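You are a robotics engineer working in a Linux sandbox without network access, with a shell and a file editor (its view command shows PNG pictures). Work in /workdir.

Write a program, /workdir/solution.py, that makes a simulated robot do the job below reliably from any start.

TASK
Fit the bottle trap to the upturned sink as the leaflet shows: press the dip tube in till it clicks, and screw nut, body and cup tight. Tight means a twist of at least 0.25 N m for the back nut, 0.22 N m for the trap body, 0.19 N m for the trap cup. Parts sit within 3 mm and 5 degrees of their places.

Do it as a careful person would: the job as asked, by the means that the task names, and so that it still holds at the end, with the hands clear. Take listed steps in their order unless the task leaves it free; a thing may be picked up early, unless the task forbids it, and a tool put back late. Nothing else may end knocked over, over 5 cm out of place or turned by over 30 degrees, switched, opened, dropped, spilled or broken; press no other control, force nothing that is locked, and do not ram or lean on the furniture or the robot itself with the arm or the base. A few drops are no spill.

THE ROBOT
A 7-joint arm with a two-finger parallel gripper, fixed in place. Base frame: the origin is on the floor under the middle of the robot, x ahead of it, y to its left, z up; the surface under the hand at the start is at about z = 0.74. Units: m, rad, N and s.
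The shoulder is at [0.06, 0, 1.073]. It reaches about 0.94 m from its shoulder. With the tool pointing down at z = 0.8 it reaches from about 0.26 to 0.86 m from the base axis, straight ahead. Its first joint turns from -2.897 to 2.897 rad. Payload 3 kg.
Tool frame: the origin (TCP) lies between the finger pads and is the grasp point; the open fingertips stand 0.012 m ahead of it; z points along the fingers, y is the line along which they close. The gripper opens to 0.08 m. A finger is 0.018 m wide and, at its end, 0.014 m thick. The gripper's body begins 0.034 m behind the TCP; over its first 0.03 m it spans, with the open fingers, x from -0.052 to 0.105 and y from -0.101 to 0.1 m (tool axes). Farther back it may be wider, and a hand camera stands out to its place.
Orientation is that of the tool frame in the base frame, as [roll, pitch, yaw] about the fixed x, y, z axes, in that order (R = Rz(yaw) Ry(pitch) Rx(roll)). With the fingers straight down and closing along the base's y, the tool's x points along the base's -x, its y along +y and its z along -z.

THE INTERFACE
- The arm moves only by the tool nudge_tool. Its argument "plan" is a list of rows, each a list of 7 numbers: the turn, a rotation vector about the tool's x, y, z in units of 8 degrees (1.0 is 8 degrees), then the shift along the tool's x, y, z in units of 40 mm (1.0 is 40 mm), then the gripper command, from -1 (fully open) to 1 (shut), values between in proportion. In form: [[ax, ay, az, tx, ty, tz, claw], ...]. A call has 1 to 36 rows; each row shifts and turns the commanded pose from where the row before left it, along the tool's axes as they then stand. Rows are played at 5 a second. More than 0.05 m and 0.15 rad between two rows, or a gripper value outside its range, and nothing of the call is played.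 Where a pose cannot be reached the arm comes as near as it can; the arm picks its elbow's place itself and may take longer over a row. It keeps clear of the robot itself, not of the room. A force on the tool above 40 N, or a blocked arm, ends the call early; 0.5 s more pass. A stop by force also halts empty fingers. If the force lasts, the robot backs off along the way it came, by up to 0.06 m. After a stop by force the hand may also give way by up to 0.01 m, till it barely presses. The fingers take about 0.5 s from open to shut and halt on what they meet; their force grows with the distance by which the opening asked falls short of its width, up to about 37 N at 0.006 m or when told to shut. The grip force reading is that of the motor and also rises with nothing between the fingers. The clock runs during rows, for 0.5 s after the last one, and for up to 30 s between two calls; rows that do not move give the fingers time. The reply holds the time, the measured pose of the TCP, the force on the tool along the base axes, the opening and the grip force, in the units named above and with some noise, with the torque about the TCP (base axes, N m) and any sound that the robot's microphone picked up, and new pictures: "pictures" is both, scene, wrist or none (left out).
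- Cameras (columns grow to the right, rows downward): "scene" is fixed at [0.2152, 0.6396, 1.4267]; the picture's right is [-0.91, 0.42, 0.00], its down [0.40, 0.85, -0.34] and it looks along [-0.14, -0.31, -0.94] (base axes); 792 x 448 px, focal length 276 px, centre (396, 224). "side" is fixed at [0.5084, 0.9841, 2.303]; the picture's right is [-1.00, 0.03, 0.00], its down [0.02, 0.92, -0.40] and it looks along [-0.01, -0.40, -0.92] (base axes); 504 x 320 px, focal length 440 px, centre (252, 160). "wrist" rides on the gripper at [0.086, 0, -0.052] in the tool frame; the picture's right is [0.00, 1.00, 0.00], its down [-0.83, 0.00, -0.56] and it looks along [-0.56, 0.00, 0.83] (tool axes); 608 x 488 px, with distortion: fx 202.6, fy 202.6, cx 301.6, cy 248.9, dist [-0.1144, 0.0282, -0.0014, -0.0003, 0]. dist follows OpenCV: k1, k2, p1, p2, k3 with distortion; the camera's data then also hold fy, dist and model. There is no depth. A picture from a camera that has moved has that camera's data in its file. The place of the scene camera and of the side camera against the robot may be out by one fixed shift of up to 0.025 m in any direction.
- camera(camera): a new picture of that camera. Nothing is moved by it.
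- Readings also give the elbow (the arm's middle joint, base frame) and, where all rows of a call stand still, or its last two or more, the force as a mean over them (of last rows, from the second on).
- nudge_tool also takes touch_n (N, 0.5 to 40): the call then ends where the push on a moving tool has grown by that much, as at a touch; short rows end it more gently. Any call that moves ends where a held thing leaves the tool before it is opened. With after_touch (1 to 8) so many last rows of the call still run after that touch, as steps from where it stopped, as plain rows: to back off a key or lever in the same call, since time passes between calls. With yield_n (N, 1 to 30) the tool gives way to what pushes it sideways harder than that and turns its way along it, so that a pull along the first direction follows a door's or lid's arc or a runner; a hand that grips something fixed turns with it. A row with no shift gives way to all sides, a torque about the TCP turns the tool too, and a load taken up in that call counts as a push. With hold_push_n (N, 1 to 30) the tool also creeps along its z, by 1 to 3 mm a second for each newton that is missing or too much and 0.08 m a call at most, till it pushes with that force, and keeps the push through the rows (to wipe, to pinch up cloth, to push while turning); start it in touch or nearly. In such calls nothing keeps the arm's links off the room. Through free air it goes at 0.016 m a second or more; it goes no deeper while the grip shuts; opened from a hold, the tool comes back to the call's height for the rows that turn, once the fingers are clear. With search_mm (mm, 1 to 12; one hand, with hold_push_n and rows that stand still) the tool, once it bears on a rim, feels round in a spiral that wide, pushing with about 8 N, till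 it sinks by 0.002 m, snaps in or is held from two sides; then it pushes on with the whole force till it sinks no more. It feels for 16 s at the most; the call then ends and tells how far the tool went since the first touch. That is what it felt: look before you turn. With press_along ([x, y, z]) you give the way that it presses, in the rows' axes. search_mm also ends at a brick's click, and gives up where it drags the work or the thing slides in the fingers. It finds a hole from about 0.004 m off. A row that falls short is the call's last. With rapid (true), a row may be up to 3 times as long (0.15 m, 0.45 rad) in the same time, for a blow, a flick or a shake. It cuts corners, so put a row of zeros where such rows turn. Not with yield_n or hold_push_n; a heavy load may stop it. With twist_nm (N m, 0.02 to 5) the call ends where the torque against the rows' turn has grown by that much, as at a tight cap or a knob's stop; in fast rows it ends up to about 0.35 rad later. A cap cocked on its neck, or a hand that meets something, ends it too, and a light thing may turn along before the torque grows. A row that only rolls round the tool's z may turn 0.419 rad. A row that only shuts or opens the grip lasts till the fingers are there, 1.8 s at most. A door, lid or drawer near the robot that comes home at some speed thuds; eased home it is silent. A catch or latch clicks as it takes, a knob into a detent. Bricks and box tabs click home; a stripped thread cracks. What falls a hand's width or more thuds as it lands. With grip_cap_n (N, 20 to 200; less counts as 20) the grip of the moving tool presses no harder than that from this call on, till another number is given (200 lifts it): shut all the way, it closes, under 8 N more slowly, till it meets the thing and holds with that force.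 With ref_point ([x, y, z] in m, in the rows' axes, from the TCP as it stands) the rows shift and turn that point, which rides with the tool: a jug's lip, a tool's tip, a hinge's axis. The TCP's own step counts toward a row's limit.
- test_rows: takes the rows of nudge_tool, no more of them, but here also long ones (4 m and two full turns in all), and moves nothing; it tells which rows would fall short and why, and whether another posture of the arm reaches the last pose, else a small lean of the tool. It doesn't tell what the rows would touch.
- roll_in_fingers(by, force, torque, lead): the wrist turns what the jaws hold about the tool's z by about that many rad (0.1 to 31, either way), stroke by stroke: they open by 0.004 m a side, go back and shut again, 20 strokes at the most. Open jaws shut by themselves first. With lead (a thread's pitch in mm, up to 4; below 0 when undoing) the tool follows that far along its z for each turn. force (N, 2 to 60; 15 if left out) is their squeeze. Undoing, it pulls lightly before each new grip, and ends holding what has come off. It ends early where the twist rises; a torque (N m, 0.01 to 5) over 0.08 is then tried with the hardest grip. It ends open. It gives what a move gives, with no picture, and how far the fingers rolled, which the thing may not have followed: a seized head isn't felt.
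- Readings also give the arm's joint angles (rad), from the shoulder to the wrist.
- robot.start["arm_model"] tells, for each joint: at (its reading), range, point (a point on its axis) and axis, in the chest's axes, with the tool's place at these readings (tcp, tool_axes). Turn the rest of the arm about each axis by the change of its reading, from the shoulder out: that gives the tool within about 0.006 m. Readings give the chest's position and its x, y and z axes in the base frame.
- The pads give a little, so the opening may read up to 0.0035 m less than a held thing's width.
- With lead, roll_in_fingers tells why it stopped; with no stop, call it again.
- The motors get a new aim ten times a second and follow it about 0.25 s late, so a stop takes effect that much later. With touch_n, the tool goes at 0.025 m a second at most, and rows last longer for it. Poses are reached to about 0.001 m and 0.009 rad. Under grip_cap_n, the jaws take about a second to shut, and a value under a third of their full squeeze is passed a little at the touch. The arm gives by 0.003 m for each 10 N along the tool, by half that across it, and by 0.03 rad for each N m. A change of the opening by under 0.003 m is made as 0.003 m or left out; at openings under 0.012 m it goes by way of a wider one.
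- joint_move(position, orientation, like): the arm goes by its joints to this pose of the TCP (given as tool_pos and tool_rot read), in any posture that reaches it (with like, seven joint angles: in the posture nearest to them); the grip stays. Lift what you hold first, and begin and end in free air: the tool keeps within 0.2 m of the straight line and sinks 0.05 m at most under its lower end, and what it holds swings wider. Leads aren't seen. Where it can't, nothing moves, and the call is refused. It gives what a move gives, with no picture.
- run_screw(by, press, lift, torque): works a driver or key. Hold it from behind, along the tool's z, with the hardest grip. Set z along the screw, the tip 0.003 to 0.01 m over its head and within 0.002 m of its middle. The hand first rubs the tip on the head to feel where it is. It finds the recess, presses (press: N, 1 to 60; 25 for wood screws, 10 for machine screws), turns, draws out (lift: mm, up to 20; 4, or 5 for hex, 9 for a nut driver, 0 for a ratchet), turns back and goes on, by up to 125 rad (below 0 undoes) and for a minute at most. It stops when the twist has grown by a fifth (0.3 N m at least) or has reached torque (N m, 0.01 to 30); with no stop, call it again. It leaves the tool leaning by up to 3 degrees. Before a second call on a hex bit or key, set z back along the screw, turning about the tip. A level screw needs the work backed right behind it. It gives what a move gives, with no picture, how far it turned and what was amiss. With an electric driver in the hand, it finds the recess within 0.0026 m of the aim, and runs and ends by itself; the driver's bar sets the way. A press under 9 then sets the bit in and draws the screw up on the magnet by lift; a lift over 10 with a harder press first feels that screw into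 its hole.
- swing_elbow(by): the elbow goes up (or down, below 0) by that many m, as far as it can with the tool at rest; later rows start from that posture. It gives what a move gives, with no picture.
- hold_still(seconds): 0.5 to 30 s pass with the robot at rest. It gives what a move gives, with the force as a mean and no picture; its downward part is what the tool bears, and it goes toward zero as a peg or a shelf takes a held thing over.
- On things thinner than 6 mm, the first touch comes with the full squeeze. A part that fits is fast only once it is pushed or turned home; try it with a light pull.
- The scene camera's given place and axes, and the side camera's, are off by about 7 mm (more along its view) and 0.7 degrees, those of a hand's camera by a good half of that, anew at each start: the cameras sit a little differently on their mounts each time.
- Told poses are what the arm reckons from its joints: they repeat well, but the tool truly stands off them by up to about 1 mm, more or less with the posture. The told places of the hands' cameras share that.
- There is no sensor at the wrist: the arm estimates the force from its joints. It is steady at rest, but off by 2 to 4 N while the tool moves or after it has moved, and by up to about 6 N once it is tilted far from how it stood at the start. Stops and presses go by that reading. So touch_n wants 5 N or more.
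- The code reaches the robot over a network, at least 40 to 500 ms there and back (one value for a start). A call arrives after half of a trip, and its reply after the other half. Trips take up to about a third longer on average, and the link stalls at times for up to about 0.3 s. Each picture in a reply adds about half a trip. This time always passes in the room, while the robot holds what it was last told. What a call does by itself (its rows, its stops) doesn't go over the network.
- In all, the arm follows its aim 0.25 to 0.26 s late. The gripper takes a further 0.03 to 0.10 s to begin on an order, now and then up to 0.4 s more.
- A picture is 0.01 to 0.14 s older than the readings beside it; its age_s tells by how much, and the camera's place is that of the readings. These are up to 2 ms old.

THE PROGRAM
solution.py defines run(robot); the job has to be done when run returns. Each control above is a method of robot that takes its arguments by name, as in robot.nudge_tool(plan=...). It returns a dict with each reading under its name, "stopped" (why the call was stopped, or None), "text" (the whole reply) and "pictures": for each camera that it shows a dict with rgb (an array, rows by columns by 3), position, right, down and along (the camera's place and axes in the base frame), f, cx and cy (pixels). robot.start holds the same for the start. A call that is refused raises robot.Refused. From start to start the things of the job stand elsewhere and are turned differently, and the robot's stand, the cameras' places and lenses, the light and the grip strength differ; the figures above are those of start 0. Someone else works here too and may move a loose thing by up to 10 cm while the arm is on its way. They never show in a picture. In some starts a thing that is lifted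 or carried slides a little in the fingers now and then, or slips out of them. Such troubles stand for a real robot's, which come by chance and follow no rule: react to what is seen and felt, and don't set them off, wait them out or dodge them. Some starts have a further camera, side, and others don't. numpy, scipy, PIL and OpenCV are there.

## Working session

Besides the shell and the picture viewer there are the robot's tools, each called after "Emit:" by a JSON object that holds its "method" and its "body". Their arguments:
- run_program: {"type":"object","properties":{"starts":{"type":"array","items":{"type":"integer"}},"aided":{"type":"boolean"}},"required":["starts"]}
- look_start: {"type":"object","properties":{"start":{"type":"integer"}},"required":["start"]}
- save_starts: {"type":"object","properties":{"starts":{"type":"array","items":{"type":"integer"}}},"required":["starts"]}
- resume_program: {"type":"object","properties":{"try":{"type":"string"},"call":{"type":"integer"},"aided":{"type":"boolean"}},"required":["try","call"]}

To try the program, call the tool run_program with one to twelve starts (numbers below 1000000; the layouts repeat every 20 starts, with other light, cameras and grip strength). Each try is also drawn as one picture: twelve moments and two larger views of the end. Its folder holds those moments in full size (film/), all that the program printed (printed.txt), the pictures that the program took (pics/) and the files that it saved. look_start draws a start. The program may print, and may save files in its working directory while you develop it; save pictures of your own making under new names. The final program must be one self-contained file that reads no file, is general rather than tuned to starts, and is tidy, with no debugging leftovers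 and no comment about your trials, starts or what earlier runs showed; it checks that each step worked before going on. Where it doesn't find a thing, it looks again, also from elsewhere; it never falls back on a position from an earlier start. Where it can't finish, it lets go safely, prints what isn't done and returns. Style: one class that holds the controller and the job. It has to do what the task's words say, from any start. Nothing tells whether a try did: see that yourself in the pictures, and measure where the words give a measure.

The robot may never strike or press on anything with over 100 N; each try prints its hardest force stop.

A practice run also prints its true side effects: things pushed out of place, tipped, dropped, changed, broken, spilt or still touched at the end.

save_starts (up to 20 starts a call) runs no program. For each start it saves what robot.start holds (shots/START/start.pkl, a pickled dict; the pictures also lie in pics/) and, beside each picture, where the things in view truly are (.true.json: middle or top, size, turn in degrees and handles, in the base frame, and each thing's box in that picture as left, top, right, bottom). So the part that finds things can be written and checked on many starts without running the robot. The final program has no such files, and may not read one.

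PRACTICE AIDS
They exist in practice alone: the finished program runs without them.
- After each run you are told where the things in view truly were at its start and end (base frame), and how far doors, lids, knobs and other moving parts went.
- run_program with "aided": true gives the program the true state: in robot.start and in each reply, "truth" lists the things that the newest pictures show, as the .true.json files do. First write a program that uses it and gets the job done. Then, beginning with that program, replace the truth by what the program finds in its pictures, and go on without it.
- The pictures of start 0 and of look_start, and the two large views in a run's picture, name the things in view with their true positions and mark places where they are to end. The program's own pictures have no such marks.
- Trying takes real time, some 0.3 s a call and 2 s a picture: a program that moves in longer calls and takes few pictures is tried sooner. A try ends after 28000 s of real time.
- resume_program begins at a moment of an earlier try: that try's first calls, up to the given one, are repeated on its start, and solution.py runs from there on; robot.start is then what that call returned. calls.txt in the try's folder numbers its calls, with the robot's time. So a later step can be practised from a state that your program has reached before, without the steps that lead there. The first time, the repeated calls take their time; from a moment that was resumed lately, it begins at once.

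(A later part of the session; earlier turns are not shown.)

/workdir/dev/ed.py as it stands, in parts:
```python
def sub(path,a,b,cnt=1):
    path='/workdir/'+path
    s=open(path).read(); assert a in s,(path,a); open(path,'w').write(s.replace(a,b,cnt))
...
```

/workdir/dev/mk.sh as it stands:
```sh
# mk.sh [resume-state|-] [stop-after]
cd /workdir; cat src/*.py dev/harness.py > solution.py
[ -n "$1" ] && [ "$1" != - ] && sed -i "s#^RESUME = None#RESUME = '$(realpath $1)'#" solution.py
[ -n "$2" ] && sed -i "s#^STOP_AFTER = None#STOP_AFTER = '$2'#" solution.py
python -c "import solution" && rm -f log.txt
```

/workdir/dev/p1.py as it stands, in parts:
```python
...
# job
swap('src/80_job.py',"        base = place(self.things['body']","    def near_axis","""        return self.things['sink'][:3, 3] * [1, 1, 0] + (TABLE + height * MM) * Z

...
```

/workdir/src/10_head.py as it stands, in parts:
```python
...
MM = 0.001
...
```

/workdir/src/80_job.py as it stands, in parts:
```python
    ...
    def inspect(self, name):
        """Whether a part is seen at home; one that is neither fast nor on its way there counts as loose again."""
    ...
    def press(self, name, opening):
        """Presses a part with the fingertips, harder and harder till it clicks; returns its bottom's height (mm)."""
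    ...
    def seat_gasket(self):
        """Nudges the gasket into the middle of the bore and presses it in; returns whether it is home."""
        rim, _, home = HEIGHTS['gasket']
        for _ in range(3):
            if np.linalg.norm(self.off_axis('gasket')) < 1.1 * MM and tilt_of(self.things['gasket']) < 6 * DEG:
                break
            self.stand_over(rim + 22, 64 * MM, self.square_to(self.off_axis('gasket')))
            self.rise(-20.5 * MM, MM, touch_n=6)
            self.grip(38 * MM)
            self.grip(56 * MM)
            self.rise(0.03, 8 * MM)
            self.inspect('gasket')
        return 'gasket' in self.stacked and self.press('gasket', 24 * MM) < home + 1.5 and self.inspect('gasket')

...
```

```bash
cd /workdir; cat dev/harness.py; for s in 1 3; do echo "== $s"; grep -v '\] *\. ' runs/048_start$s/log.txt | grep -v -E 'look_from|look_at|travel|> picture|< picture' | cut -c1-200 | head -120; done
```

```text
# ---------------------------------------------------------------- development harness
import pickle, time, traceback, os, sys
np.set_printoptions(precision=1, suppress=True, linewidth=220)
RESUME = None
STOP_AFTER = None
NAMES={'sink':'upturned steel sink','seal':'rubber seal','washer':'plastic washer','nut':'back nut','gasket':'stepped gasket','body':'trap body','tube':'dip tube','cup':'trap cup','leaflet':'leaflet'}
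LOG = open('log.txt', 'w', buffering=1)
class Done(BaseException): pass
class Spy(TrapFitter):
    ncall = 0; depth = 0; truth = {}; nimg = 0; last_views = (); npic = 0
    def log(self, *a): print(f'[{self.ncall} {self.reading["clock"]:.0f}s]', '  ' * self.depth, *a, file=LOG)
    def call(self, control, aim, **k):
        try:
            return super().call(control, aim, **k)
        except self.robot.Refused as e:
            self.log('REFUSED', control, e); raise
        finally:
            self.ncall += 1; r = self.reading
            if r.get('truth') and k.get('pictures'): self.truth = {t['name']: t for t in r['truth']}
            opts = {a: b for a, b in k.items() if a not in ('plan', 'position', 'orientation', 'like')}
            extra = [l for l in r['text'].split('\n') if l.split(':')[0] not in ('clock','tool_pos','tool_rot','wrist_force','ft_torque','opening','grip_force','joint angles','elbow','chest position','chest axes','mean force','stops so far',"joints allow a turn about the tool's z of")]
            self.log('.', control[:5], len(k.get('plan', '')), opts or '', 'p', np.array(r['tool_pos']) * 1000, 'e', (self.tool - self.aim)[:3, 3] * 1000, 'F', np.array(r['wrist_force']), 'tz %.2f' % r['ft_torque'][2], 'op %.1f' % (r['opening'] * 1000), 'q', ' '.join('%.2f' % x for x in r['joint angles']), (lambda g: 'ARMROOM %.0f' % (g * 1000) if g < 0.012 else '')(self.arm_room(self.joints[None])), ' | '.join(extra)[:260] if not k.get('pictures') else (r['stopped'] or ''), r.get('heard') or '')
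    def develop(self, picture):
        v = super().develop(picture); v.rgb = picture['rgb']; self.npic += 1; v.n = self.npic; self.last_views = (list(self.last_views) + [v])[-3:]
        pickle.dump(dict(call=self.ncall, pic={k: x for k, x in picture.items() if k != 'rgb'}, reading={k: x for k, x in self.reading.items() if k != 'pictures'},
                         state={k: x for k, x in vars(self).items() if k in ('things', 'load', 'held', 'mount', 'told_mount', 'stacked', 'done')}), open(f'm{v.n:03d}.pkl', 'wb'))
        cv2.imwrite(f'v{v.n:03d}.jpg', v.rgb[::-1, ::-1, ::-1], [cv2.IMWRITE_JPEG_QUALITY, 85])
        return v
    def err(self, name):
        t = self.truth.get(NAMES[name])
        if name not in self.things: return 'unknown'
        s = f'{name} at {self.centre(name) * 1000} tilt {tilt_of(self.things[name]) / DEG:.1f}'
        return s + (f' err {(self.centre(name) - t["centre"]) * 1000} true tilt {t.get("tilt")}' if t else '')
    def draw(self, tag, name, views, shape=None):
        ims = []
        if name not in self.things: return
        for v in views:
            T = self.things[name]; c = np.round(self.project(v, self.centre(name))); half, scale = 110, 2
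            im = cv2.getRectSubPix(v.rgb[:, :, ::-1].copy(), (2 * half + 1, 2 * half + 1), (float(c[0]), float(c[1])))
            im = (255 * (cv2.resize(im, None, fx=scale, fy=scale, interpolation=cv2.INTER_CUBIC) / 255.) ** 0.75).astype('uint8')
            for n, sh, col in ((name, shape or name, (0, 255, 0)), ('sink', 'sink', (255, 0, 255))):
                p, t, o, _ = self.contour(v, sh, self.things[n], self.others(n, 'leaflet', *BOARDS))
                for q in (self.project(v, p) - c + half + 0.5) * scale - 0.5: cv2.circle(im, (int(q[0] * 16), int(q[1] * 16)), 12, col, -1, cv2.LINE_AA, 4)
            im = im[::-1, ::-1].copy(); cv2.putText(im, f'{self.ncall} {tag} {name} v{v.n}', (4, 16), 0, 0.55, (0, 255, 255), 1); ims.append(im)
        for im in ims:
            self.nimg += 1; cv2.imwrite(f'o{self.nimg:03d}_{tag}_{name}.jpg', im, [cv2.IMWRITE_JPEG_QUALITY, 90])
    def save(self, tag):
        keep = {k: v for k, v in vars(self).items() if k not in ('robot', 'shapes', 'reading', 'last_views') and not callable(v)}
        pickle.dump(keep, open(f's_{tag}_{self.ncall}.pkl', 'wb'))
def brief(x):
    if isinstance(x, np.ndarray): return str(x[:3, 3] * 1000) if x.shape == (4, 4) else str(x * 1000) if x.shape == (3,) else 'arr'
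    if isinstance(x, SimpleNamespace): return f'plan(cost {x.cost:.1f} slant {np.arccos(np.clip(-x.grasp[2,2],-1,1))/DEG:.0f} h {x.grasp[2,3]*1000:.0f} op {x.opening*1000:.0f} skew {x.skew/DEG:.0f})' if hasattr(x, 'cost') else 'view'
    if isinstance(x, (list, tuple)): return '[' + ','.join(brief(y) for y in x[:4]) + ']'
    return f'{x:.3f}' if isinstance(x, float) else str(x)
def spy(method, after=None, quiet=False):
    inner = getattr(TrapFitter, method)
    def outer(self, *a, **k):
        if method == 'install': self.save(a[0])
        if not quiet: self.log('>', method, *map(brief, a))
        self.depth += 1; t0 = time.time(); r = None
        try:
            r = inner(self, *a, **k); return r
        except Exception as e:
            r = 'RAISED ' + repr(e)
            if not isinstance(e, (RuntimeError, self.robot.Refused)) and type(e) is not LookupError: self.log(traceback.format_exc())
            raise
        finally:
            self.depth -= 1
            try: note = after(self, *a) if after else ''
            except Exception as e: note = repr(e)
            self.log('<', method, *(map(brief, a[:1]) if quiet else ()), '=', brief(r), note or '', '(%.0fs)' % (time.time() - t0))
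            if method == 'install' and a[0] == STOP_AFTER: raise Done
    setattr(Spy, method, outer)
def a_survey(f):
    return '\n   '.join([''] + [f.err(n) for n in ('sink',) + PARTS] + [f'mount {(f.mount - f.told_mount)[:3, 3] * 1000}'])
def a_loose(f, name, *a): f.draw('loose', name, f.last_views[-2:]); return f.err(name)
def a_stack(f, name): f.draw('stack', name, f.last_views[-2:]); return f.err(name) + ' ' + f.err('sink')
def a_load(f, view, *a):
    n = f.held; f.draw('load', n, [view], f'held {n}' if f'held {n}' in f.shapes else n)
    return f'{f.err(n)} load {f.load[:3, 3] * 1000} axis {f.load[:3, 2] * 100}'
for m in ('install', 'fetch', 'look_closely', 'locate_sink', 'pick', 'put_down', 'hover', 'set_on', 'comb', 'press', 'screw', 'regrip', 'tighten', 'let_go', 'measure_chamfer', 'resists_pull', 'inspect', 'stand_over', 'drag', 'seat_gasket', 'seat_tube', 'spot_parts'):
    if hasattr(TrapFitter, m): spy(m)
spy('survey', a_survey); spy('locate', a_loose); spy('seen_on_stack', a_stack); spy('check_load', a_load, True)
spy('track_stack', lambda f, v: f.err('sink') + ' axis %s' % (f.axis() * 1000), True)
for m in ('plan_grasp', 'lower', 'chamfer', 'match', 'plan_rest'): spy(m, None, True)
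def restore(robot, path):
    f = Spy.__new__(Spy); vars(f).update(pickle.load(open(path, 'rb'))); f.robot, f.reading, f.shapes = robot, robot.start, build_shapes()
    f.depth = 0; f.aim = f.tool; vars(f).setdefault('tried', []); vars(f).setdefault('fast', set()); vars(f).setdefault('knocks', 0)
    return f
def run(robot):
    t0 = time.time()
    if RESUME:
        f = restore(robot, RESUME); f.survey = lambda: None; inner = f.install
        f.install = lambda name: None if name in f.done else inner(name)
    else:
        f = Spy(robot)
    try: f.run()
    except Done: pass
    print('calls', f.ncall, 'pics', f.npic, 'clock', f.reading['clock'], 'real %.0f' % (time.time() - t0))
== 1
[0 0s]  > survey
[20 41s]    > spot_parts
[28 58s]      < match body = [0.501,[826.2 263.4 766.2]]  (2s)
[28 58s]      < match body = [0.240,[695.2 177.  763.8]]  (3s)
[28 58s]      < match body = [0.156,[436.   22.4 767.3]]  (4s)
[28 58s]      < match body = [0.077,[564.6 115.9 779.3]]  (5s)
[28 58s]      < match body = [0.105,[562.3 203.6 778.2]]  (4s)
[28 58s]      < match body = [0.126,[603.6 306.8 750.5]]  (5s)
[28 58s]      < match body = [0.097,[672.1 304.9 781.6]]  (7s)
[28 58s]      < match body = [0.148,[451.7 -75.5 764.2]]  (7s)
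[28 58s]      < match body = [0.115,[550.3 177.3 777.5]]  (7s)
[28 58s]      < match body = [0.028,[477.4 385.8 776.4]]  (7s)
[28 58s]      < match cup = [0.701,[695.9 175.2 752.1]]  (3s)
[28 58s]      < match tube = [0.537,[531.9 197.4 763.8]]  (3s)
[28 58s]      < match gasket = [0.966,[120.6 592.2 751.8]]  (2s)
[28 58s]      < match nut = [0.756,[170.2 792.4 748.6]]  (4s)
[28 58s]      < match washer = [0.952,[170.3 681.  760. ]]  (1s)
[28 58s]      < match seal = [0.871,[245.8 601.4 759.1]]  (1s)
[28 58s]    < spot_parts = None  (77s)
[28 58s]  < survey = None 
   sink at [381.9 369.  807. ] tilt 0.0 err [-0.1 -0.  -0. ] true tilt 0
   seal at [245.8 601.5 761.6] tilt 1.9 err [-0.2  0.5 -0.4] true tilt 0
   washer at [170.3 681.  761.7] tilt 0.9 err [ 0.3 -0.  -0.3] true tilt 0
   nut at [168.4 794.3 755.1] tilt 22.2 err [ 0.4  0.3 -0.9] true tilt 21
   gasket at [120.5 592.3 757.3] tilt 1.4 err [0.5 0.3 0.3] true tilt 0
   body at [843.7 216.9 770.5] tilt 79.5 err [-0.3 -1.1 -0.5] true tilt 80
   tube at [576.  176.  764.5] tilt 89.1 err [ 1.  -1.  -0.5] true tilt 90
   cup at [695.5 175.2 778.6] tilt 0.7 err [ 0.5 -0.8  0.6] true tilt 0
   mount [ 6.2 -1.1 -2.9] (114s)
[28 58s]  OFFSET [4.7 3.7 0. ]
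[28 58s]  > fetch gasket
[28 58s]    > locate gasket
[28 58s]      > look_closely gasket [120.5 592.3 757.3]
[32 92s]        < match gasket = [0.952,[120.5 592.6 751.6]]  (2s)
[32 92s]      < look_closely = [0.953,[120.4 592.5 751.5]]  (20s)
[32 92s]    < locate = None gasket at [120.5 592.4 757.5] tilt 0.0 err [0.5 0.4 0.5] true tilt 0 (20s)
[32 92s]    < plan_grasp gasket = plan(cost 1.1 slant 0 h 16 op 56 skew 0)  (3s)
[32 92s]    > pick gasket plan(cost 1.1 slant 0 h 16 op 56 skew 0)
[42 113s]      < check_load view = None gasket at [119.9 592.4 799.2] tilt 0.1 err [-0.1  0.4  0.2] true tilt 0 load [ 0.1 -0.  17.2] axis [   0.   -0. -100.] (0s)
[42 113s]    < pick = None  (18s)
[42 113s]  < fetch = None  (40s)
[42 113s]  > set_on gasket
[42 113s]    > hover gasket
[45 118s]      < check_load view = None gasket at [381.7 369.  909.4] tilt 0.1 err [-0.3  0.  -0.6] true tilt 0 load [ 0.1 -0.1 17.4] axis [   0.   -0. -100.] (0s)
[45 118s]      < track_stack [view] = True sink at [382.2 368.9 807. ] tilt 0.0 err [ 0.2 -0.1 -0. ] true tilt 0 axis [382.2 368.9 740. ] (0s)
[47 121s]      < check_load view = None gasket at [382.3 368.8 888.9] tilt 0.1 err [-0.7 -0.2 -0.1] true tilt 0 load [ 0.1 -0.1 17.4] axis [   0.   -0. -100.] (0s)
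[47 121s]      < track_stack [view] = True sink at [382. 369. 807.] tilt 0.0 err [ 0.  0. -0.] true tilt 0 axis [382. 369. 740.] (0s)
[47 121s]    < hover = arr  (12s)
[49 125s]    < lower 132.000 = 134.036  (2s)
[52 129s]  < set_on = None  (20s)
[52 129s]  > install gasket
[52 129s]    > inspect gasket
[52 129s]      > seen_on_stack gasket
[56 136s]        < track_stack [view,view] = True sink at [382.2 369.  807. ] tilt 0.0 err [ 0.2  0.  -0. ] true tilt 0 axis [382.2 369.  740. ] (0s)
[56 136s]      < seen_on_stack = True gasket at [381.4 369.6 873. ] tilt 15.3 err [-2.6 -0.4 25. ] true tilt 90 sink at [382.2 369.  807. ] tilt 0.0 err [ 0.2  0.  -0. ] true tilt 0 (7s)
[56 136s]    < inspect = False  (7s)
[56 136s]    > seat_gasket
[56 136s]      > stand_over 156 0.064 0.950
[60 142s]        < track_stack [view] = True sink at [381.8 368.9 807. ] tilt 0.0 err [-0.2 -0.1 -0. ] true tilt 0 axis [381.8 368.9 740. ] (0s)
[61 144s]      < stand_over = None  (5s)
[65 152s]      > inspect gasket
[65 152s]        > seen_on_stack gasket
[69 160s]          < track_stack [view,view] = True sink at [382.3 369.2 807. ] tilt 0.0 err [ 0.3  0.2 -0. ] true tilt 0 axis [382.3 369.2 740. ] (0s)
[69 160s]        < seen_on_stack = True gasket at [380.9 368.3 870.6] tilt 15.6 err [-3.1 -1.7 22.6] true tilt 90 sink at [382.3 369.2 807. ] tilt 0.0 err [ 0.3  0.2 -0. ] true tilt 0 (7s)
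[69 160s]      < inspect = False  (7s)
[69 160s]      > stand_over 156 0.064 2.133
[73 168s]        < track_stack [view] = True sink at [382.3 369.2 807. ] tilt 0.0 err [ 0.3  0.2 -0. ] true tilt 0 axis [382.3 369.2 740. ] (0s)
[74 169s]      < stand_over = None  (5s)
[78 178s]      > inspect gasket
[78 178s]        > seen_on_stack gasket
[82 185s]          < track_stack [view,view] = True sink at [382.2 369.2 807. ] tilt 0.0 err [ 0.2  0.2 -0. ] true tilt 0 axis [382.2 369.2 740. ] (0s)
[82 185s]        < seen_on_stack = True gasket at [383.  368.5 871.2] tilt 25.5 err [-1.  -1.5 23.2] true tilt 90 sink at [382.2 369.2 807. ] tilt 0.0 err [ 0.2  0.2 -0. ] true tilt 0 (6s)
[82 185s]      < inspect = False  (6s)
[82 185s]      > stand_over 156 0.064 0.890
[86 192s]        < track_stack [view] = True sink at [382.3 369.3 807. ] tilt 0.0 err [ 0.3  0.3 -0. ] true tilt 0 axis [382.3 369.3 740. ] (0s)
[87 193s]      < stand_over = None  (5s)
[91 202s]      > inspect gasket
[91 202s]        > seen_on_stack gasket
[95 209s]          < track_stack [view,view] = True sink at [382.1 369.1 807. ] tilt 0.0 err [ 0.1  0.1 -0. ] true tilt 0 axis [382.1 369.1 740. ] (0s)
[95 209s]        < seen_on_stack = True gasket at [381.1 368.5 870.3] tilt 16.0 err [-2.9 -1.5 22.3] true tilt 90 sink at [382.1 369.1 807. ] tilt 0.0 err [ 0.1  0.1 -0. ] true tilt 0 (6s)
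[95 209s]      < inspect = False  (6s)
[95 209s]      > press gasket 0.024
[95 209s]        > stand_over 145.540 0.024 0.768
[99 216s]          < track_stack [view] = True sink at [382.1 368.9 807. ] tilt 0.0 err [ 0.1 -0.1 -0. ] true tilt 0 axis [382.1 368.9 740. ] (0s)
[100 217s]        < stand_over = None  (5s)
[108 235s]      < press = 123.000  (30s)
[108 235s]      > inspect gasket
[108 235s]        > seen_on_stack gasket
[112 243s]          < track_stack [view,view] = True sink at [382.2 368.9 807. ] tilt 0.0 err [ 0.2 -0.1 -0. ] true tilt 0 axis [382.2 368.9 740. ] (0s)
[112 243s]        < seen_on_stack = True gasket at [381.8 368.7 869.1] tilt 16.3 err [-2.2 -1.3 21.1] true tilt 90 sink at [382.2 368.9 807. ] tilt 0.0 err [ 0.2 -0.1 -0. ] true tilt 0 (6s)
[112 243s]      < inspect = False  (6s)
[112 243s]    < seat_gasket = False  (86s)
[112 243s]    > inspect gasket
[112 243s]      > seen_on_stack gasket
[116 250s]        < track_stack [view,view] = True sink at [382.2 368.9 807. ] tilt 0.0 err [ 0.2 -0.1 -0. ] true tilt 0 axis [382.2 368.9 740. ] (0s)
[116 250s]      < seen_on_stack = True gasket at [382.  368.8 871.1] tilt 17.2 err [-2.  -1.2 23.1] true tilt 90 sink at [382.2 368.9 807. ] tilt 0.0 err [ 0.2 -0.1 -0. ] true tilt 0 (5s)
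[116 250s]    < inspect = False  (5s)
[116 250s]    > seat_gasket
[116 250s]      > stand_over 156 0.064 2.230
[120 258s]        < track_stack [view] = True sink at [382.1 368.9 807. ] tilt 0.0 err [ 0.1 -0.1 -0. ] true tilt 0 axis [382.1 368.9 740. ] (0s)
[121 260s]      < stand_over = None  (6s)
[125 268s]      > inspect gasket
[125 268s]        > seen_on_stack gasket
[129 276s]          < track_stack [view,view] = True sink at [382.1 369.2 807. ] tilt 0.0 err [ 0.1  0.2 -0. ] true tilt 0 axis [382.1 369.2 740. ] (0s)
[129 276s]        < seen_on_stack = True gasket at [381.3 368.7 870.1] tilt 14.3 err [-2.7 -1.3 22.1] true tilt 90 sink at [382.1 369.2 807. ] tilt 0.0 err [ 0.1  0.2 -0. ] true tilt 0 (6s)
[129 276s]      < inspect = False  (6s)
[129 276s]      > stand_over 156 0.064 2.128
[133 284s]        < track_stack [view] = True sink at [381.9 369.2 807. ] tilt 0.0 err [-0.1  0.2 -0. ] true tilt 0 axis [381.9 369.2 740. ] (0s)
[134 285s]      < stand_over = None  (6s)
[138 294s]      > inspect gasket
[138 294s]        > seen_on_stack gasket
[142 301s]          < track_stack [view,view] = True sink at [382.3 369.  807. ] tilt 0.0 err [ 0.3  0.  -0. ] true tilt 0 axis [382.3 369.  740. ] (0s)
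[142 301s]        < seen_on_stack = True gasket at [379.5 367.9 874.1] tilt 14.0 err [-4.5 -2.1 26.1] true tilt 90 sink at [382.3 369.  807. ] tilt 0.0 err [ 0.3  0.  -0. ] true tilt 0 (6s)
[142 301s]      < inspect = False  (6s)
[142 301s]      > stand_over 156 0.064 1.949
[146 309s]        < track_stack [view] = True sink at [382.1 369.  807. ] tilt 0.0 err [ 0.1 -0.  -0. ] true tilt 0 axis [382.1 369.  740. ] (0s)
[147 310s]      < stand_over = None  (5s)
[151 319s]      > inspect gasket
[151 319s]        > seen_on_stack gasket
[155 326s]          < track_stack [view,view] = True sink at [382.3 369.1 807. ] tilt 0.0 err [ 0.3  0.1 -0. ] true tilt 0 axis [382.3 369.1 740. ] (0s)
== 3
[0 0s]  > survey
[20 42s]    > spot_parts
[28 58s]      < match body = [0.229,[544.   -2.3 767.8]]  (4s)
[28 58s]      < match body = [0.154,[761.9 174.9 809.8]]  (6s)
[28 58s]      < match body = [0.612,[972.1 183.6 766.1]]  (5s)
[28 58s]      < match cup = [0.162,[516.8  -4.6 769. ]]  (1s)
[28 58s]      < match cup = [0.579,[822.9 216.6 752.2]]  (2s)
[28 58s]      < match tube = [0.211,[927.6 120.5 755.2]]  (2s)
[28 58s]      < match tube = [0.226,[852.9 154.8 770.5]]  (2s)
[28 58s]      < match tube = [0.280,[532.6  19.8 746.2]]  (2s)
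[28 58s]      < match tube = [0.369,[617.5 149.9 761.4]]  (3s)
[28 58s]      < match tube = [0.369,[617.5 149.9 761.4]]  (3s)
[28 58s]      < match tube = [0.369,[617.5 149.9 761.4]]  (3s)
[28 58s]      < match tube = [0.232,[548.7   8.3 752. ]]  (2s)
[28 58s]      < match tube = [0.190,[586.4 -25.  753.9]]  (2s)
[28 58s]      < match tube = [0.012,[493.4 -84.9 754.2]]  (2s)
[28 58s]      < match tube = [0.279,[604.5 105.3 746.5]]  (3s)
[28 58s]      < match tube = [0.131,[716.6 -21.5 743.6]]  (3s)
[28 58s]      < match tube = [0.200,[451.7  78.4 753.3]]  (2s)
[28 58s]      < match tube = [0.266,[586.1 182.4 748.1]]  (2s)
[28 58s]      < match tube = [0.126,[597.7 281.8 751.5]]  (3s)
[28 58s]      < match gasket = [0.954,[188.8 577.6 752. ]]  (3s)
[28 58s]      < match nut = [0.722,[311.1 440.7 750.4]]  (3s)
[28 58s]      < match washer = [0.944,[256.3 638.5 759.8]]  (1s)
[28 58s]      < match seal = [0.855,[325.6 553.  759. ]]  (1s)
[28 58s]    < spot_parts = None  (73s)
[28 58s]  < survey = None 
   sink at [513.1 371.2 807. ] tilt 0.0 err [0.1 0.2 0. ] true tilt 0
   seal at [325.6 553.  761.5] tilt 1.4 err [-0.4  1.  -0.5] true tilt 0
   washer at [256.3 638.5 761.6] tilt 0.8 err [-0.7  0.5 -0.4] true tilt 0
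   nut at [312.8 438.7 756.9] tilt 22.2 err [ 0.8  0.7 -0.1] true tilt 23
   gasket at [188.8 577.4 757.5] tilt 2.6 err [-0.2  0.4  0.5] true tilt 0
   body at [936.6 148.8 769.7] tilt 80.5 err [ 0.6  1.8 -0.3] true tilt 81
   tube at [648.1 188.1 763.4] tilt 87.6 err [ 1.1 -0.9 -1.6] true tilt 90
   cup at [821.6 216.7 778.7] tilt 2.9 err [0.6 0.7 0.7] true tilt 0
   mount [-0.3 -1.1  3. ] (110s)
[28 58s]  OFFSET [3.3 1.1 0. ]
[28 58s]  > fetch gasket
[28 58s]    > locate gasket
[28 58s]      > look_closely gasket [188.8 577.4 757.5]
[32 88s]        < match gasket = [0.947,[188.6 577.6 752. ]]  (1s)
[32 88s]      < look_closely = [0.947,[188.6 577.6 752. ]]  (17s)
[32 88s]    < locate = None gasket at [188.6 577.5 757.5] tilt 0.0 err [-0.4  0.5  0.5] true tilt 0 (17s)
[32 88s]    < plan_grasp gasket = plan(cost 1.1 slant 0 h 16 op 56 skew 0)  (3s)
[32 88s]    > pick gasket plan(cost 1.1 slant 0 h 16 op 56 skew 0)
[38 104s]    < pick = RAISED RuntimeError('stopped in row 1: the held thing left the tool; the commanded pose is now the measured one')  (11s)
[38 104s]  < fetch = RAISED RuntimeError('stopped in row 1: the held thing left the tool; the commanded pose is now the measured one')  (31s)
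```

```bash
cd /workdir; awk -F'[][ ]' '$2>=33 && $2<=45' runs/048_start3/log.txt | sed 's/ q [-0-9. ]*//' | cut -c1-230; for s in 1 2 4 5 7 8; do echo == $s; awk -F'[][ ]' '$2>=36 && $2<=42' runs/048_start$s/log.txt | sed 's/ q [-0-9. ]*//' | cut -c1-170 | grep '\. nudge' | tail -6; done
```

```text
[33 93s]      . nudge 1  p [190.3 568.6 890.4] e [ 0.   0.1 -0.1] F [ 0.2 -0.6  1.2] tz -0.13 op 56.0
[34 97s]      . joint 0  p [188.6 577.  803.7] e [ 0.  -0.5 -0.3] F [0.5 0.7 0.1] tz 0.04 op 56.0
[35 98s]      . nudge 1 {'pictures': 'wrist'} p [188.5 577.1 804. ] e [-0.1 -0.4  0. ] F [0.6 0.6 0.1] tz 0.04 op 56.0
[36 101s]      . nudge 11 {'touch_n': 8} p [188.4 577.1 772. ] e [ 0.  -0.3  0. ] F [ 0.9 -1.3  1.3] tz 0.02 op 56.0
[37 103s]      . nudge 4 {'touch_n': 8} p [188.2 577.4 768.3] e [-0.2  0.   0.3] F [-0.3 -0.5  1. ] tz 0.07 op 56.0
[38 104s]      . nudge 1  p [188.2 577.6 768.8] e [0. 0. 0.] F [-0.6 -2.   2.9] tz 0.00 op 26.9stopped in row 1: the held thing left the tool; the commanded pose is now the measured one 
[38 104s]    < pick = RAISED RuntimeError('stopped in row 1: the held thing left the tool; the commanded pose is now the measured one')  (11s)
[38 104s]  < fetch = RAISED RuntimeError('stopped in row 1: the held thing left the tool; the commanded pose is now the measured one')  (31s)
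== 1
[37 106s]      . nudge 5 {'touch_n': 8} p [120.1 592.  767.8] e [-0.  -0.  -0.2] F [0.4 1.3 1.4] tz 0.09 op 55.9
[38 108s]      . nudge 1  p [120.2 592.5 768.4] e [0.1 0.5 0.4] F [0.4 0.8 1.7] tz 0.12 op 27.8
[39 109s]      . nudge 4  p [120.1 592.3 770.9] e [-0.   0.3 -0.1] F [-0.2  1.9  0.2] tz -0.03 op 27.8
[40 110s]      . nudge 1  p [120.2 592.3 770.8] e [ 0.1  0.3 -0.2] F [-0.2  2.1  0.3] tz -0.03 op 18.9
[41 112s]      . nudge 6  p [120.  592.4 811. ] e [-0.1  0.4  0. ] F [ 1.1  1.1 -1.2] tz 0.12 op 18.9
[42 113s]      . nudge 1 {'pictures': 'wrist'} p [120.  592.4 810.9] e [-0.1  0.4 -0.1] F [ 1.1  1.  -1.1] tz 0.12 op 18.9
== 2
[37 78s]      . nudge 4 {'touch_n': 8} p [205.6 707.  768.3] e [0.2 0.4 0.3] F [1.6 1.2 1. ] tz 0.08 op 55.9
[38 80s]      . nudge 1  p [205.5 707.1 769. ] e [0.1 0.5 1. ] F [1.2 1.1 2.1] tz 0.02 op 28.5
[39 81s]      . nudge 4  p [205.5 706.8 770.5] e [ 0.1  0.2 -0.5] F [-0.3  1.4  0.7] tz 0.00 op 28.8
[40 82s]      . nudge 1  p [205.7 706.9 770.7] e [ 0.3  0.3 -0.3] F [-0.1  1.6  0.8] tz -0.05 op 18.4
[41 84s]      . nudge 6  p [205.4 706.7 811.3] e [0.  0.1 0.3] F [ 0.5 -0.9  0.4] tz -0.07 op 18.4
[42 85s]      . nudge 1 {'pictures': 'wrist'} p [205.4 706.7 811.1] e [0.  0.1 0.1] F [ 0.4 -1.   0.3] tz -0.07 op 18.4
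== 4
[37 87s]      . nudge 4 {'touch_n': 8} p [121.9 732.8 768.2] e [-0.1  0.1  0.2] F [0.8 0.3 0.2] tz 0.02 op 56.0
[38 88s]      . nudge 1  p [122.  732.8 768.5] e [0.  0.1 0.5] F [0.5 0.5 1. ] tz -0.07 op 28.8
[39 90s]      . nudge 4  p [121.9 732.5 770.9] e [-0.1 -0.2 -0.1] F [ 0.4 -0.3 -2.4] tz -0.19 op 28.8
[40 92s]      . nudge 1  p [121.9 732.6 771.3] e [-0.1 -0.1  0.3] F [ 0.1 -0.3 -2.4] tz -0.18 op 18.0
[41 94s]      . nudge 6  p [121.9 732.5 810.9] e [-0.1 -0.2 -0.1] F [ 0.8  0.3 -0.7] tz -0.21 op 18.0
[42 94s]      . nudge 1 {'pictures': 'wrist'} p [121.9 732.5 810.8] e [-0.1 -0.2 -0.2] F [ 0.9  0.3 -0.6] tz -0.21 op 18.0
== 5
[37 88s]      . nudge 4 {'touch_n': 8} p [161.7 592.5 768.4] e [-0.2  0.1  0.4] F [-0.6  0.5 -0.3] tz 0.16 op 56.2
[38 89s]      . nudge 1  p [161.7 592.8 769. ] e [-0.2  0.4  1. ] F [-0.2  0.8  1.4] tz 0.16 op 28.9
[39 90s]      . nudge 4  p [161.6 592.3 770.9] e [-0.3 -0.1 -0.1] F [ 0.3  0.2 -1.1] tz 0.05 op 28.9
[40 92s]      . nudge 1  p [161.7 592.3 770.7] e [-0.2 -0.1 -0.3] F [ 0.2  0.4 -1.2] tz 0.04 op 18.7
[41 94s]      . nudge 6  p [162.3 592.2 811.3] e [ 0.4 -0.2  0.3] F [ 0.3  0.3 -1.3] tz -0.13 op 18.7
[42 95s]      . nudge 1 {'pictures': 'wrist'} p [162.3 592.3 811.1] e [ 0.4 -0.1  0.1] F [ 0.1  0.2 -1.2] tz -0.11 op 18.7
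== 7
[37 88s]      . nudge 5 {'touch_n': 8} p [153.5 832.9 770.5] e [ 0.1 -0.1  0.1] F [ 1.3  0.2 -0.1] tz 0.03 op 56.1
[38 90s]      . nudge 1  p [153.5 833.  770.9] e [0.1 0.  0.5] F [1.5 0.6 0.1] tz 0.03 op 28.6
[39 91s]      . nudge 4  p [153.4 832.7 773.1] e [ 0.  -0.3 -0.2] F [ 1.5  0.3 -0.7] tz 0.03 op 28.6
[40 93s]      . nudge 1  p [153.5 832.8 773.3] e [ 0.1 -0.2 -0. ] F [ 1.5  0.3 -0.7] tz 0.02 op 18.3
[41 95s]      . nudge 6  p [153.  832.6 813. ] e [-0.4 -0.4 -0.4] F [ 0.8 -0.1 -0.6] tz 0.00 op 18.3
[42 96s]      . nudge 1 {'pictures': 'wrist'} p [153.  832.7 813. ] e [-0.4 -0.3 -0.4] F [ 0.7 -0.1 -0.3] tz 0.00 op 18.3
== 8
[37 92s]      . nudge 4 {'touch_n': 8} p [182.8 512.4 767.9] e [-0.2  0.5 -0.1] F [-1.3  1.7  0.4] tz -0.08 op 56.0
[38 93s]      . nudge 1  p [182.8 512.5 768.1] e [-0.2  0.6  0.1] F [-1.3  1.5  0.8] tz -0.08 op 28.6
[39 95s]      . nudge 4  p [182.8 512.4 770.7] e [-0.2  0.5 -0.3] F [-1.6  1.8  0.2] tz 0.01 op 28.6
[40 96s]      . nudge 1  p [182.8 512.4 770.6] e [-0.2  0.5 -0.4] F [-1.4  1.7  0.3] tz 0.02 op 17.9
[41 98s]      . nudge 6  p [183.3 511.8 811.5] e [ 0.4 -0.1  0.5] F [-0.2  1.8 -0.8] tz -0.08 op 17.9
[42 99s]      . nudge 1 {'pictures': 'wrist'} p [183.4 511.9 811.3] e [ 0.5 -0.   0.3] F [-0.2  1.5 -0.7] tz -0.07 op 17.9
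```

```bash
cd /workdir; for s in 2 4 5 7 8; do echo "== $s"; grep -E 'OFFSET|< seen_on_stack|< press|< lower|< seat_g|< check_load|RAISED' runs/048_start$s/log.txt | cut -c1-135 | head -14; done
```

```text
== 2
[28 53s]  OFFSET [ 4.9 -3.5  0. ]
[42 85s]      < check_load view = None gasket at [205.4 706.5 797.8] tilt 0.2 err [ 0.4  0.5 -0.2] true tilt 0 load [ 0.2 -0.  18.8] ax
[45 90s]      < check_load view = None gasket at [371.7 441.7 908.6] tilt 0.1 err [0.7 0.7 0.6] true tilt 0 load [ 0.2  0.  19.9] axis 
[47 93s]      < check_load view = None gasket at [371.5 441.9 888.5] tilt 0.1 err [ 0.5  0.9 -0.5] true tilt 0 load [ 0.3  0.  20. ] ax
[49 96s]    < lower 132.000 = 132.715  (2s)
[56 107s]      < seen_on_stack = True gasket at [372.6 441.3 874. ] tilt 0.0 err [ 0.6  0.3 -0. ] true tilt 6 sink at [371.8 442.  807.
[69 128s]        < seen_on_stack = True gasket at [371.8 441.8 873.8] tilt 0.0 err [-0.2 -0.2 -0.2] true tilt 6 sink at [371.7 441.7 80
[82 152s]      < press = 127.100  (49s)
[86 160s]        < seen_on_stack = True gasket at [372.6 442.5 872.2] tilt 0.8 err [ 0.6 -0.5  0.2] true tilt 0 sink at [371.3 441.9 80
[86 160s]    < seat_gasket = True  (71s)
== 4
[28 57s]  OFFSET [2.6 3.7 0. ]
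[42 94s]      < check_load view = None gasket at [122.  732.6 797.3] tilt 0.1 err [-0.  -0.4  0.3] true tilt 0 load [-0.1  0.  19. ] ax
[44 99s]      < check_load view = None gasket at [346.6 352.9 909.2] tilt 0.2 err [-0.4 -0.1  0.2] true tilt 0 load [-0.1  0.  19.2] ax
[46 102s]      < check_load view = None gasket at [346.4 352.5 888.7] tilt 0.0 err [-0.6 -0.5  0.7] true tilt 0 load [-0.1  0.1 19. ] a
[48 106s]    < lower 132.000 = 134.291  (2s)
[55 117s]      < seen_on_stack = True gasket at [349.9 356.9 877.2] tilt 23.7 err [-0.1 -0.1  0.2] true tilt 23 sink at [347.1 353.3 80
[69 142s]        < seen_on_stack = True gasket at [352.4 353.3 878. ] tilt 30.8 err [-0.6  0.3 -0. ] true tilt 32 sink at [347.  352.5 
[83 165s]        < seen_on_stack = True gasket at [351.7 353.3 877.7] tilt 30.0 err [-0.3  0.3 -0.3] true tilt 31 sink at [346.3 352.7 
[97 191s]        < seen_on_stack = True gasket at [351.8 353.1 877.7] tilt 29.8 err [-0.2  0.1 -0.3] true tilt 31 sink at [346.3 352.6 
[110 218s]      < press = 127.000  (49s)
[115 227s]        < seen_on_stack = True gasket at [347.  352.8 872.7] tilt 0.0 err [ 0.  -0.2  0.7] true tilt 0 sink at [346.1 352.4 8
[115 227s]    < seat_gasket = True  (110s)
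== 5
[28 56s]  OFFSET [ 0.7 -4.5  0. ]
[42 95s]      < check_load view = None gasket at [162.5 592.3 798.5] tilt 0.0 err [-0.5 -0.7  0.5] true tilt 0 load [-0.2 -0.  18.1] ax
[45 100s]      < check_load view = None gasket at [454.9 367.7 909.5] tilt 0.2 err [-0.1 -0.3  0.5] true tilt 0 load [-0.2 -0.1 18.2] a
[47 102s]      < check_load view = None gasket at [454.5 368.1 888.4] tilt 0.2 err [-0.5  0.1  0.4] true tilt 0 load [-0.2 -0.1 18.2] a
[49 106s]    < lower 132.000 = 132.563  (2s)
[56 117s]      < seen_on_stack = True gasket at [455.  367.1 874.8] tilt 0.0 err [ 0.   0.1 -0.2] true tilt 9 sink at [455.1 368.  807.
[69 141s]      < press = 126.900  (41s)
[73 148s]        < seen_on_stack = True gasket at [455.3 367.1 872.9] tilt 0.3 err [-0.7 -0.9  0.9] true tilt 0 sink at [455.1 367.6 80
[73 148s]    < seat_gasket = True  (48s)
== 7
[28 59s]  OFFSET [-1.5 -5.8  0. ]
[42 96s]      < check_load view = None gasket at [152.9 833.9 797.5] tilt 0.0 err [-0.1 -0.1 -0.5] true tilt 0 load [ 6.1  0.  20.2] ax
[44 101s]      < check_load view = None gasket at [297.9 382.7 909.3] tilt 0.2 err [-0.1 -0.3  0.3] true tilt 0 load [ 6.1  0.  20.2] a
[46 104s]      < check_load view = None gasket at [297.6 381.9 889.1] tilt 0.2 err [-0.4 -0.1  0.1] true tilt 0 load [ 6.1  0.  20.3] a
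[48 108s]    < lower 132.000 = 133.790  (2s)
[55 119s]      < seen_on_stack = False gasket at [295.  377.8 880.4] tilt 0.2 err [-1.  -2.2 33.4] true tilt 85 sink at [298.  382.5 80
[59 126s]      < seen_on_stack = False gasket at [295.  377.8 880.4] tilt 0.2 err [-1.  -2.2 33.4] true tilt 85 sink at [298.1 382.3 80
[103 306s]      < locate = RAISED LookupError('the gasket is not to be found') unknown (229s)
[103 306s]    < fetch = RAISED LookupError('the gasket is not to be found')  (235s)
[145 466s]      < locate = RAISED LookupError('the gasket is not to be found') unknown (138s)
[145 466s]    < fetch = RAISED LookupError('the gasket is not to be found')  (138s)
[187 624s]      < locate = RAISED LookupError('the gasket is not to be found') unknown (134s)
[187 624s]    < fetch = RAISED LookupError('the gasket is not to be found')  (134s)
[187 624s]  < install = RAISED RuntimeError('the gasket could not be fitted')  (588s)
== 8
[28 58s]  OFFSET [2.3 2.6 0. ]
[42 99s]      < check_load view = None gasket at [183.5 511.9 799.9] tilt 0.1 err [-0.5 -0.1  0.9] true tilt 1 load [-0.1 -0.  16.9] ax
[45 104s]      < check_load view = None gasket at [472.7 374.2 909.3] tilt 0.1 err [-0.3 -0.8  0.3] true tilt 0 load [-0.1 -0.  17.1] a
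[47 107s]      < check_load view = None gasket at [473.1 374.5 888.6] tilt 0.1 err [ 0.1 -0.5  0.6] true tilt 0 load [-0.1 -0.  16.9] a
[49 111s]    < lower 132.000 = 134.465  (2s)
[56 122s]      < seen_on_stack = True gasket at [475.  376.8 876.8] tilt 15.5 err [-0.  -0.2 -0.2] true tilt 16 sink at [472.7 374.6 80
[70 148s]        < seen_on_stack = True gasket at [473.6 374.8 875.2] tilt 9.5 err [ 0.6 -0.2  0.2] true tilt 8 sink at [472.5 374.  80
[83 170s]        < seen_on_stack = True gasket at [473.1 374.5 874.9] tilt 8.5 err [ 0.1 -0.5 -0.1] true tilt 7 sink at [472.5 374.2 80
[96 195s]        < seen_on_stack = True gasket at [472.7 374.2 875.5] tilt 7.3 err [-0.3 -0.8  0.5] true tilt 7 sink at [472.5 374.1 80
[109 219s]      < press = 127.100  (36s)
[113 227s]        < seen_on_stack = True gasket at [473.2 374.7 872.2] tilt 0.8 err [ 0.2 -0.3  0.2] true tilt 0 sink at [472.3 374.1 8
[113 227s]    < seat_gasket = True  (93s)
```

```bash
cd /workdir; cat dev/ed.py; python - <<'E'
import sys; sys.path.insert(0,'dev')
from ed import *
sub('src/80_job.py',"""        return 'gasket' in self.stacked and self.press('gasket', 24 * MM) < home + 1.5 and self.inspect('gasket')""",
"""        return 'gasket' in self.stacked and abs(self.press('gasket', 24 * MM) - home) < 1.5 and self.inspect('gasket')""")
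E
sh dev/mk.sh
```

```text
def sub(path,a,b,cnt=1):
    path='/workdir/'+path
    s=open(path).read(); assert a in s,(path,a); open(path,'w').write(s.replace(a,b,cnt))
def swap(path,start,end,new):
    path='/workdir/'+path
    s=open(path).read(); a=s.index(start); b=s.index(end,a+1) if end else len(s); open(path,'w').write(s[:a]+new+s[b:])
```

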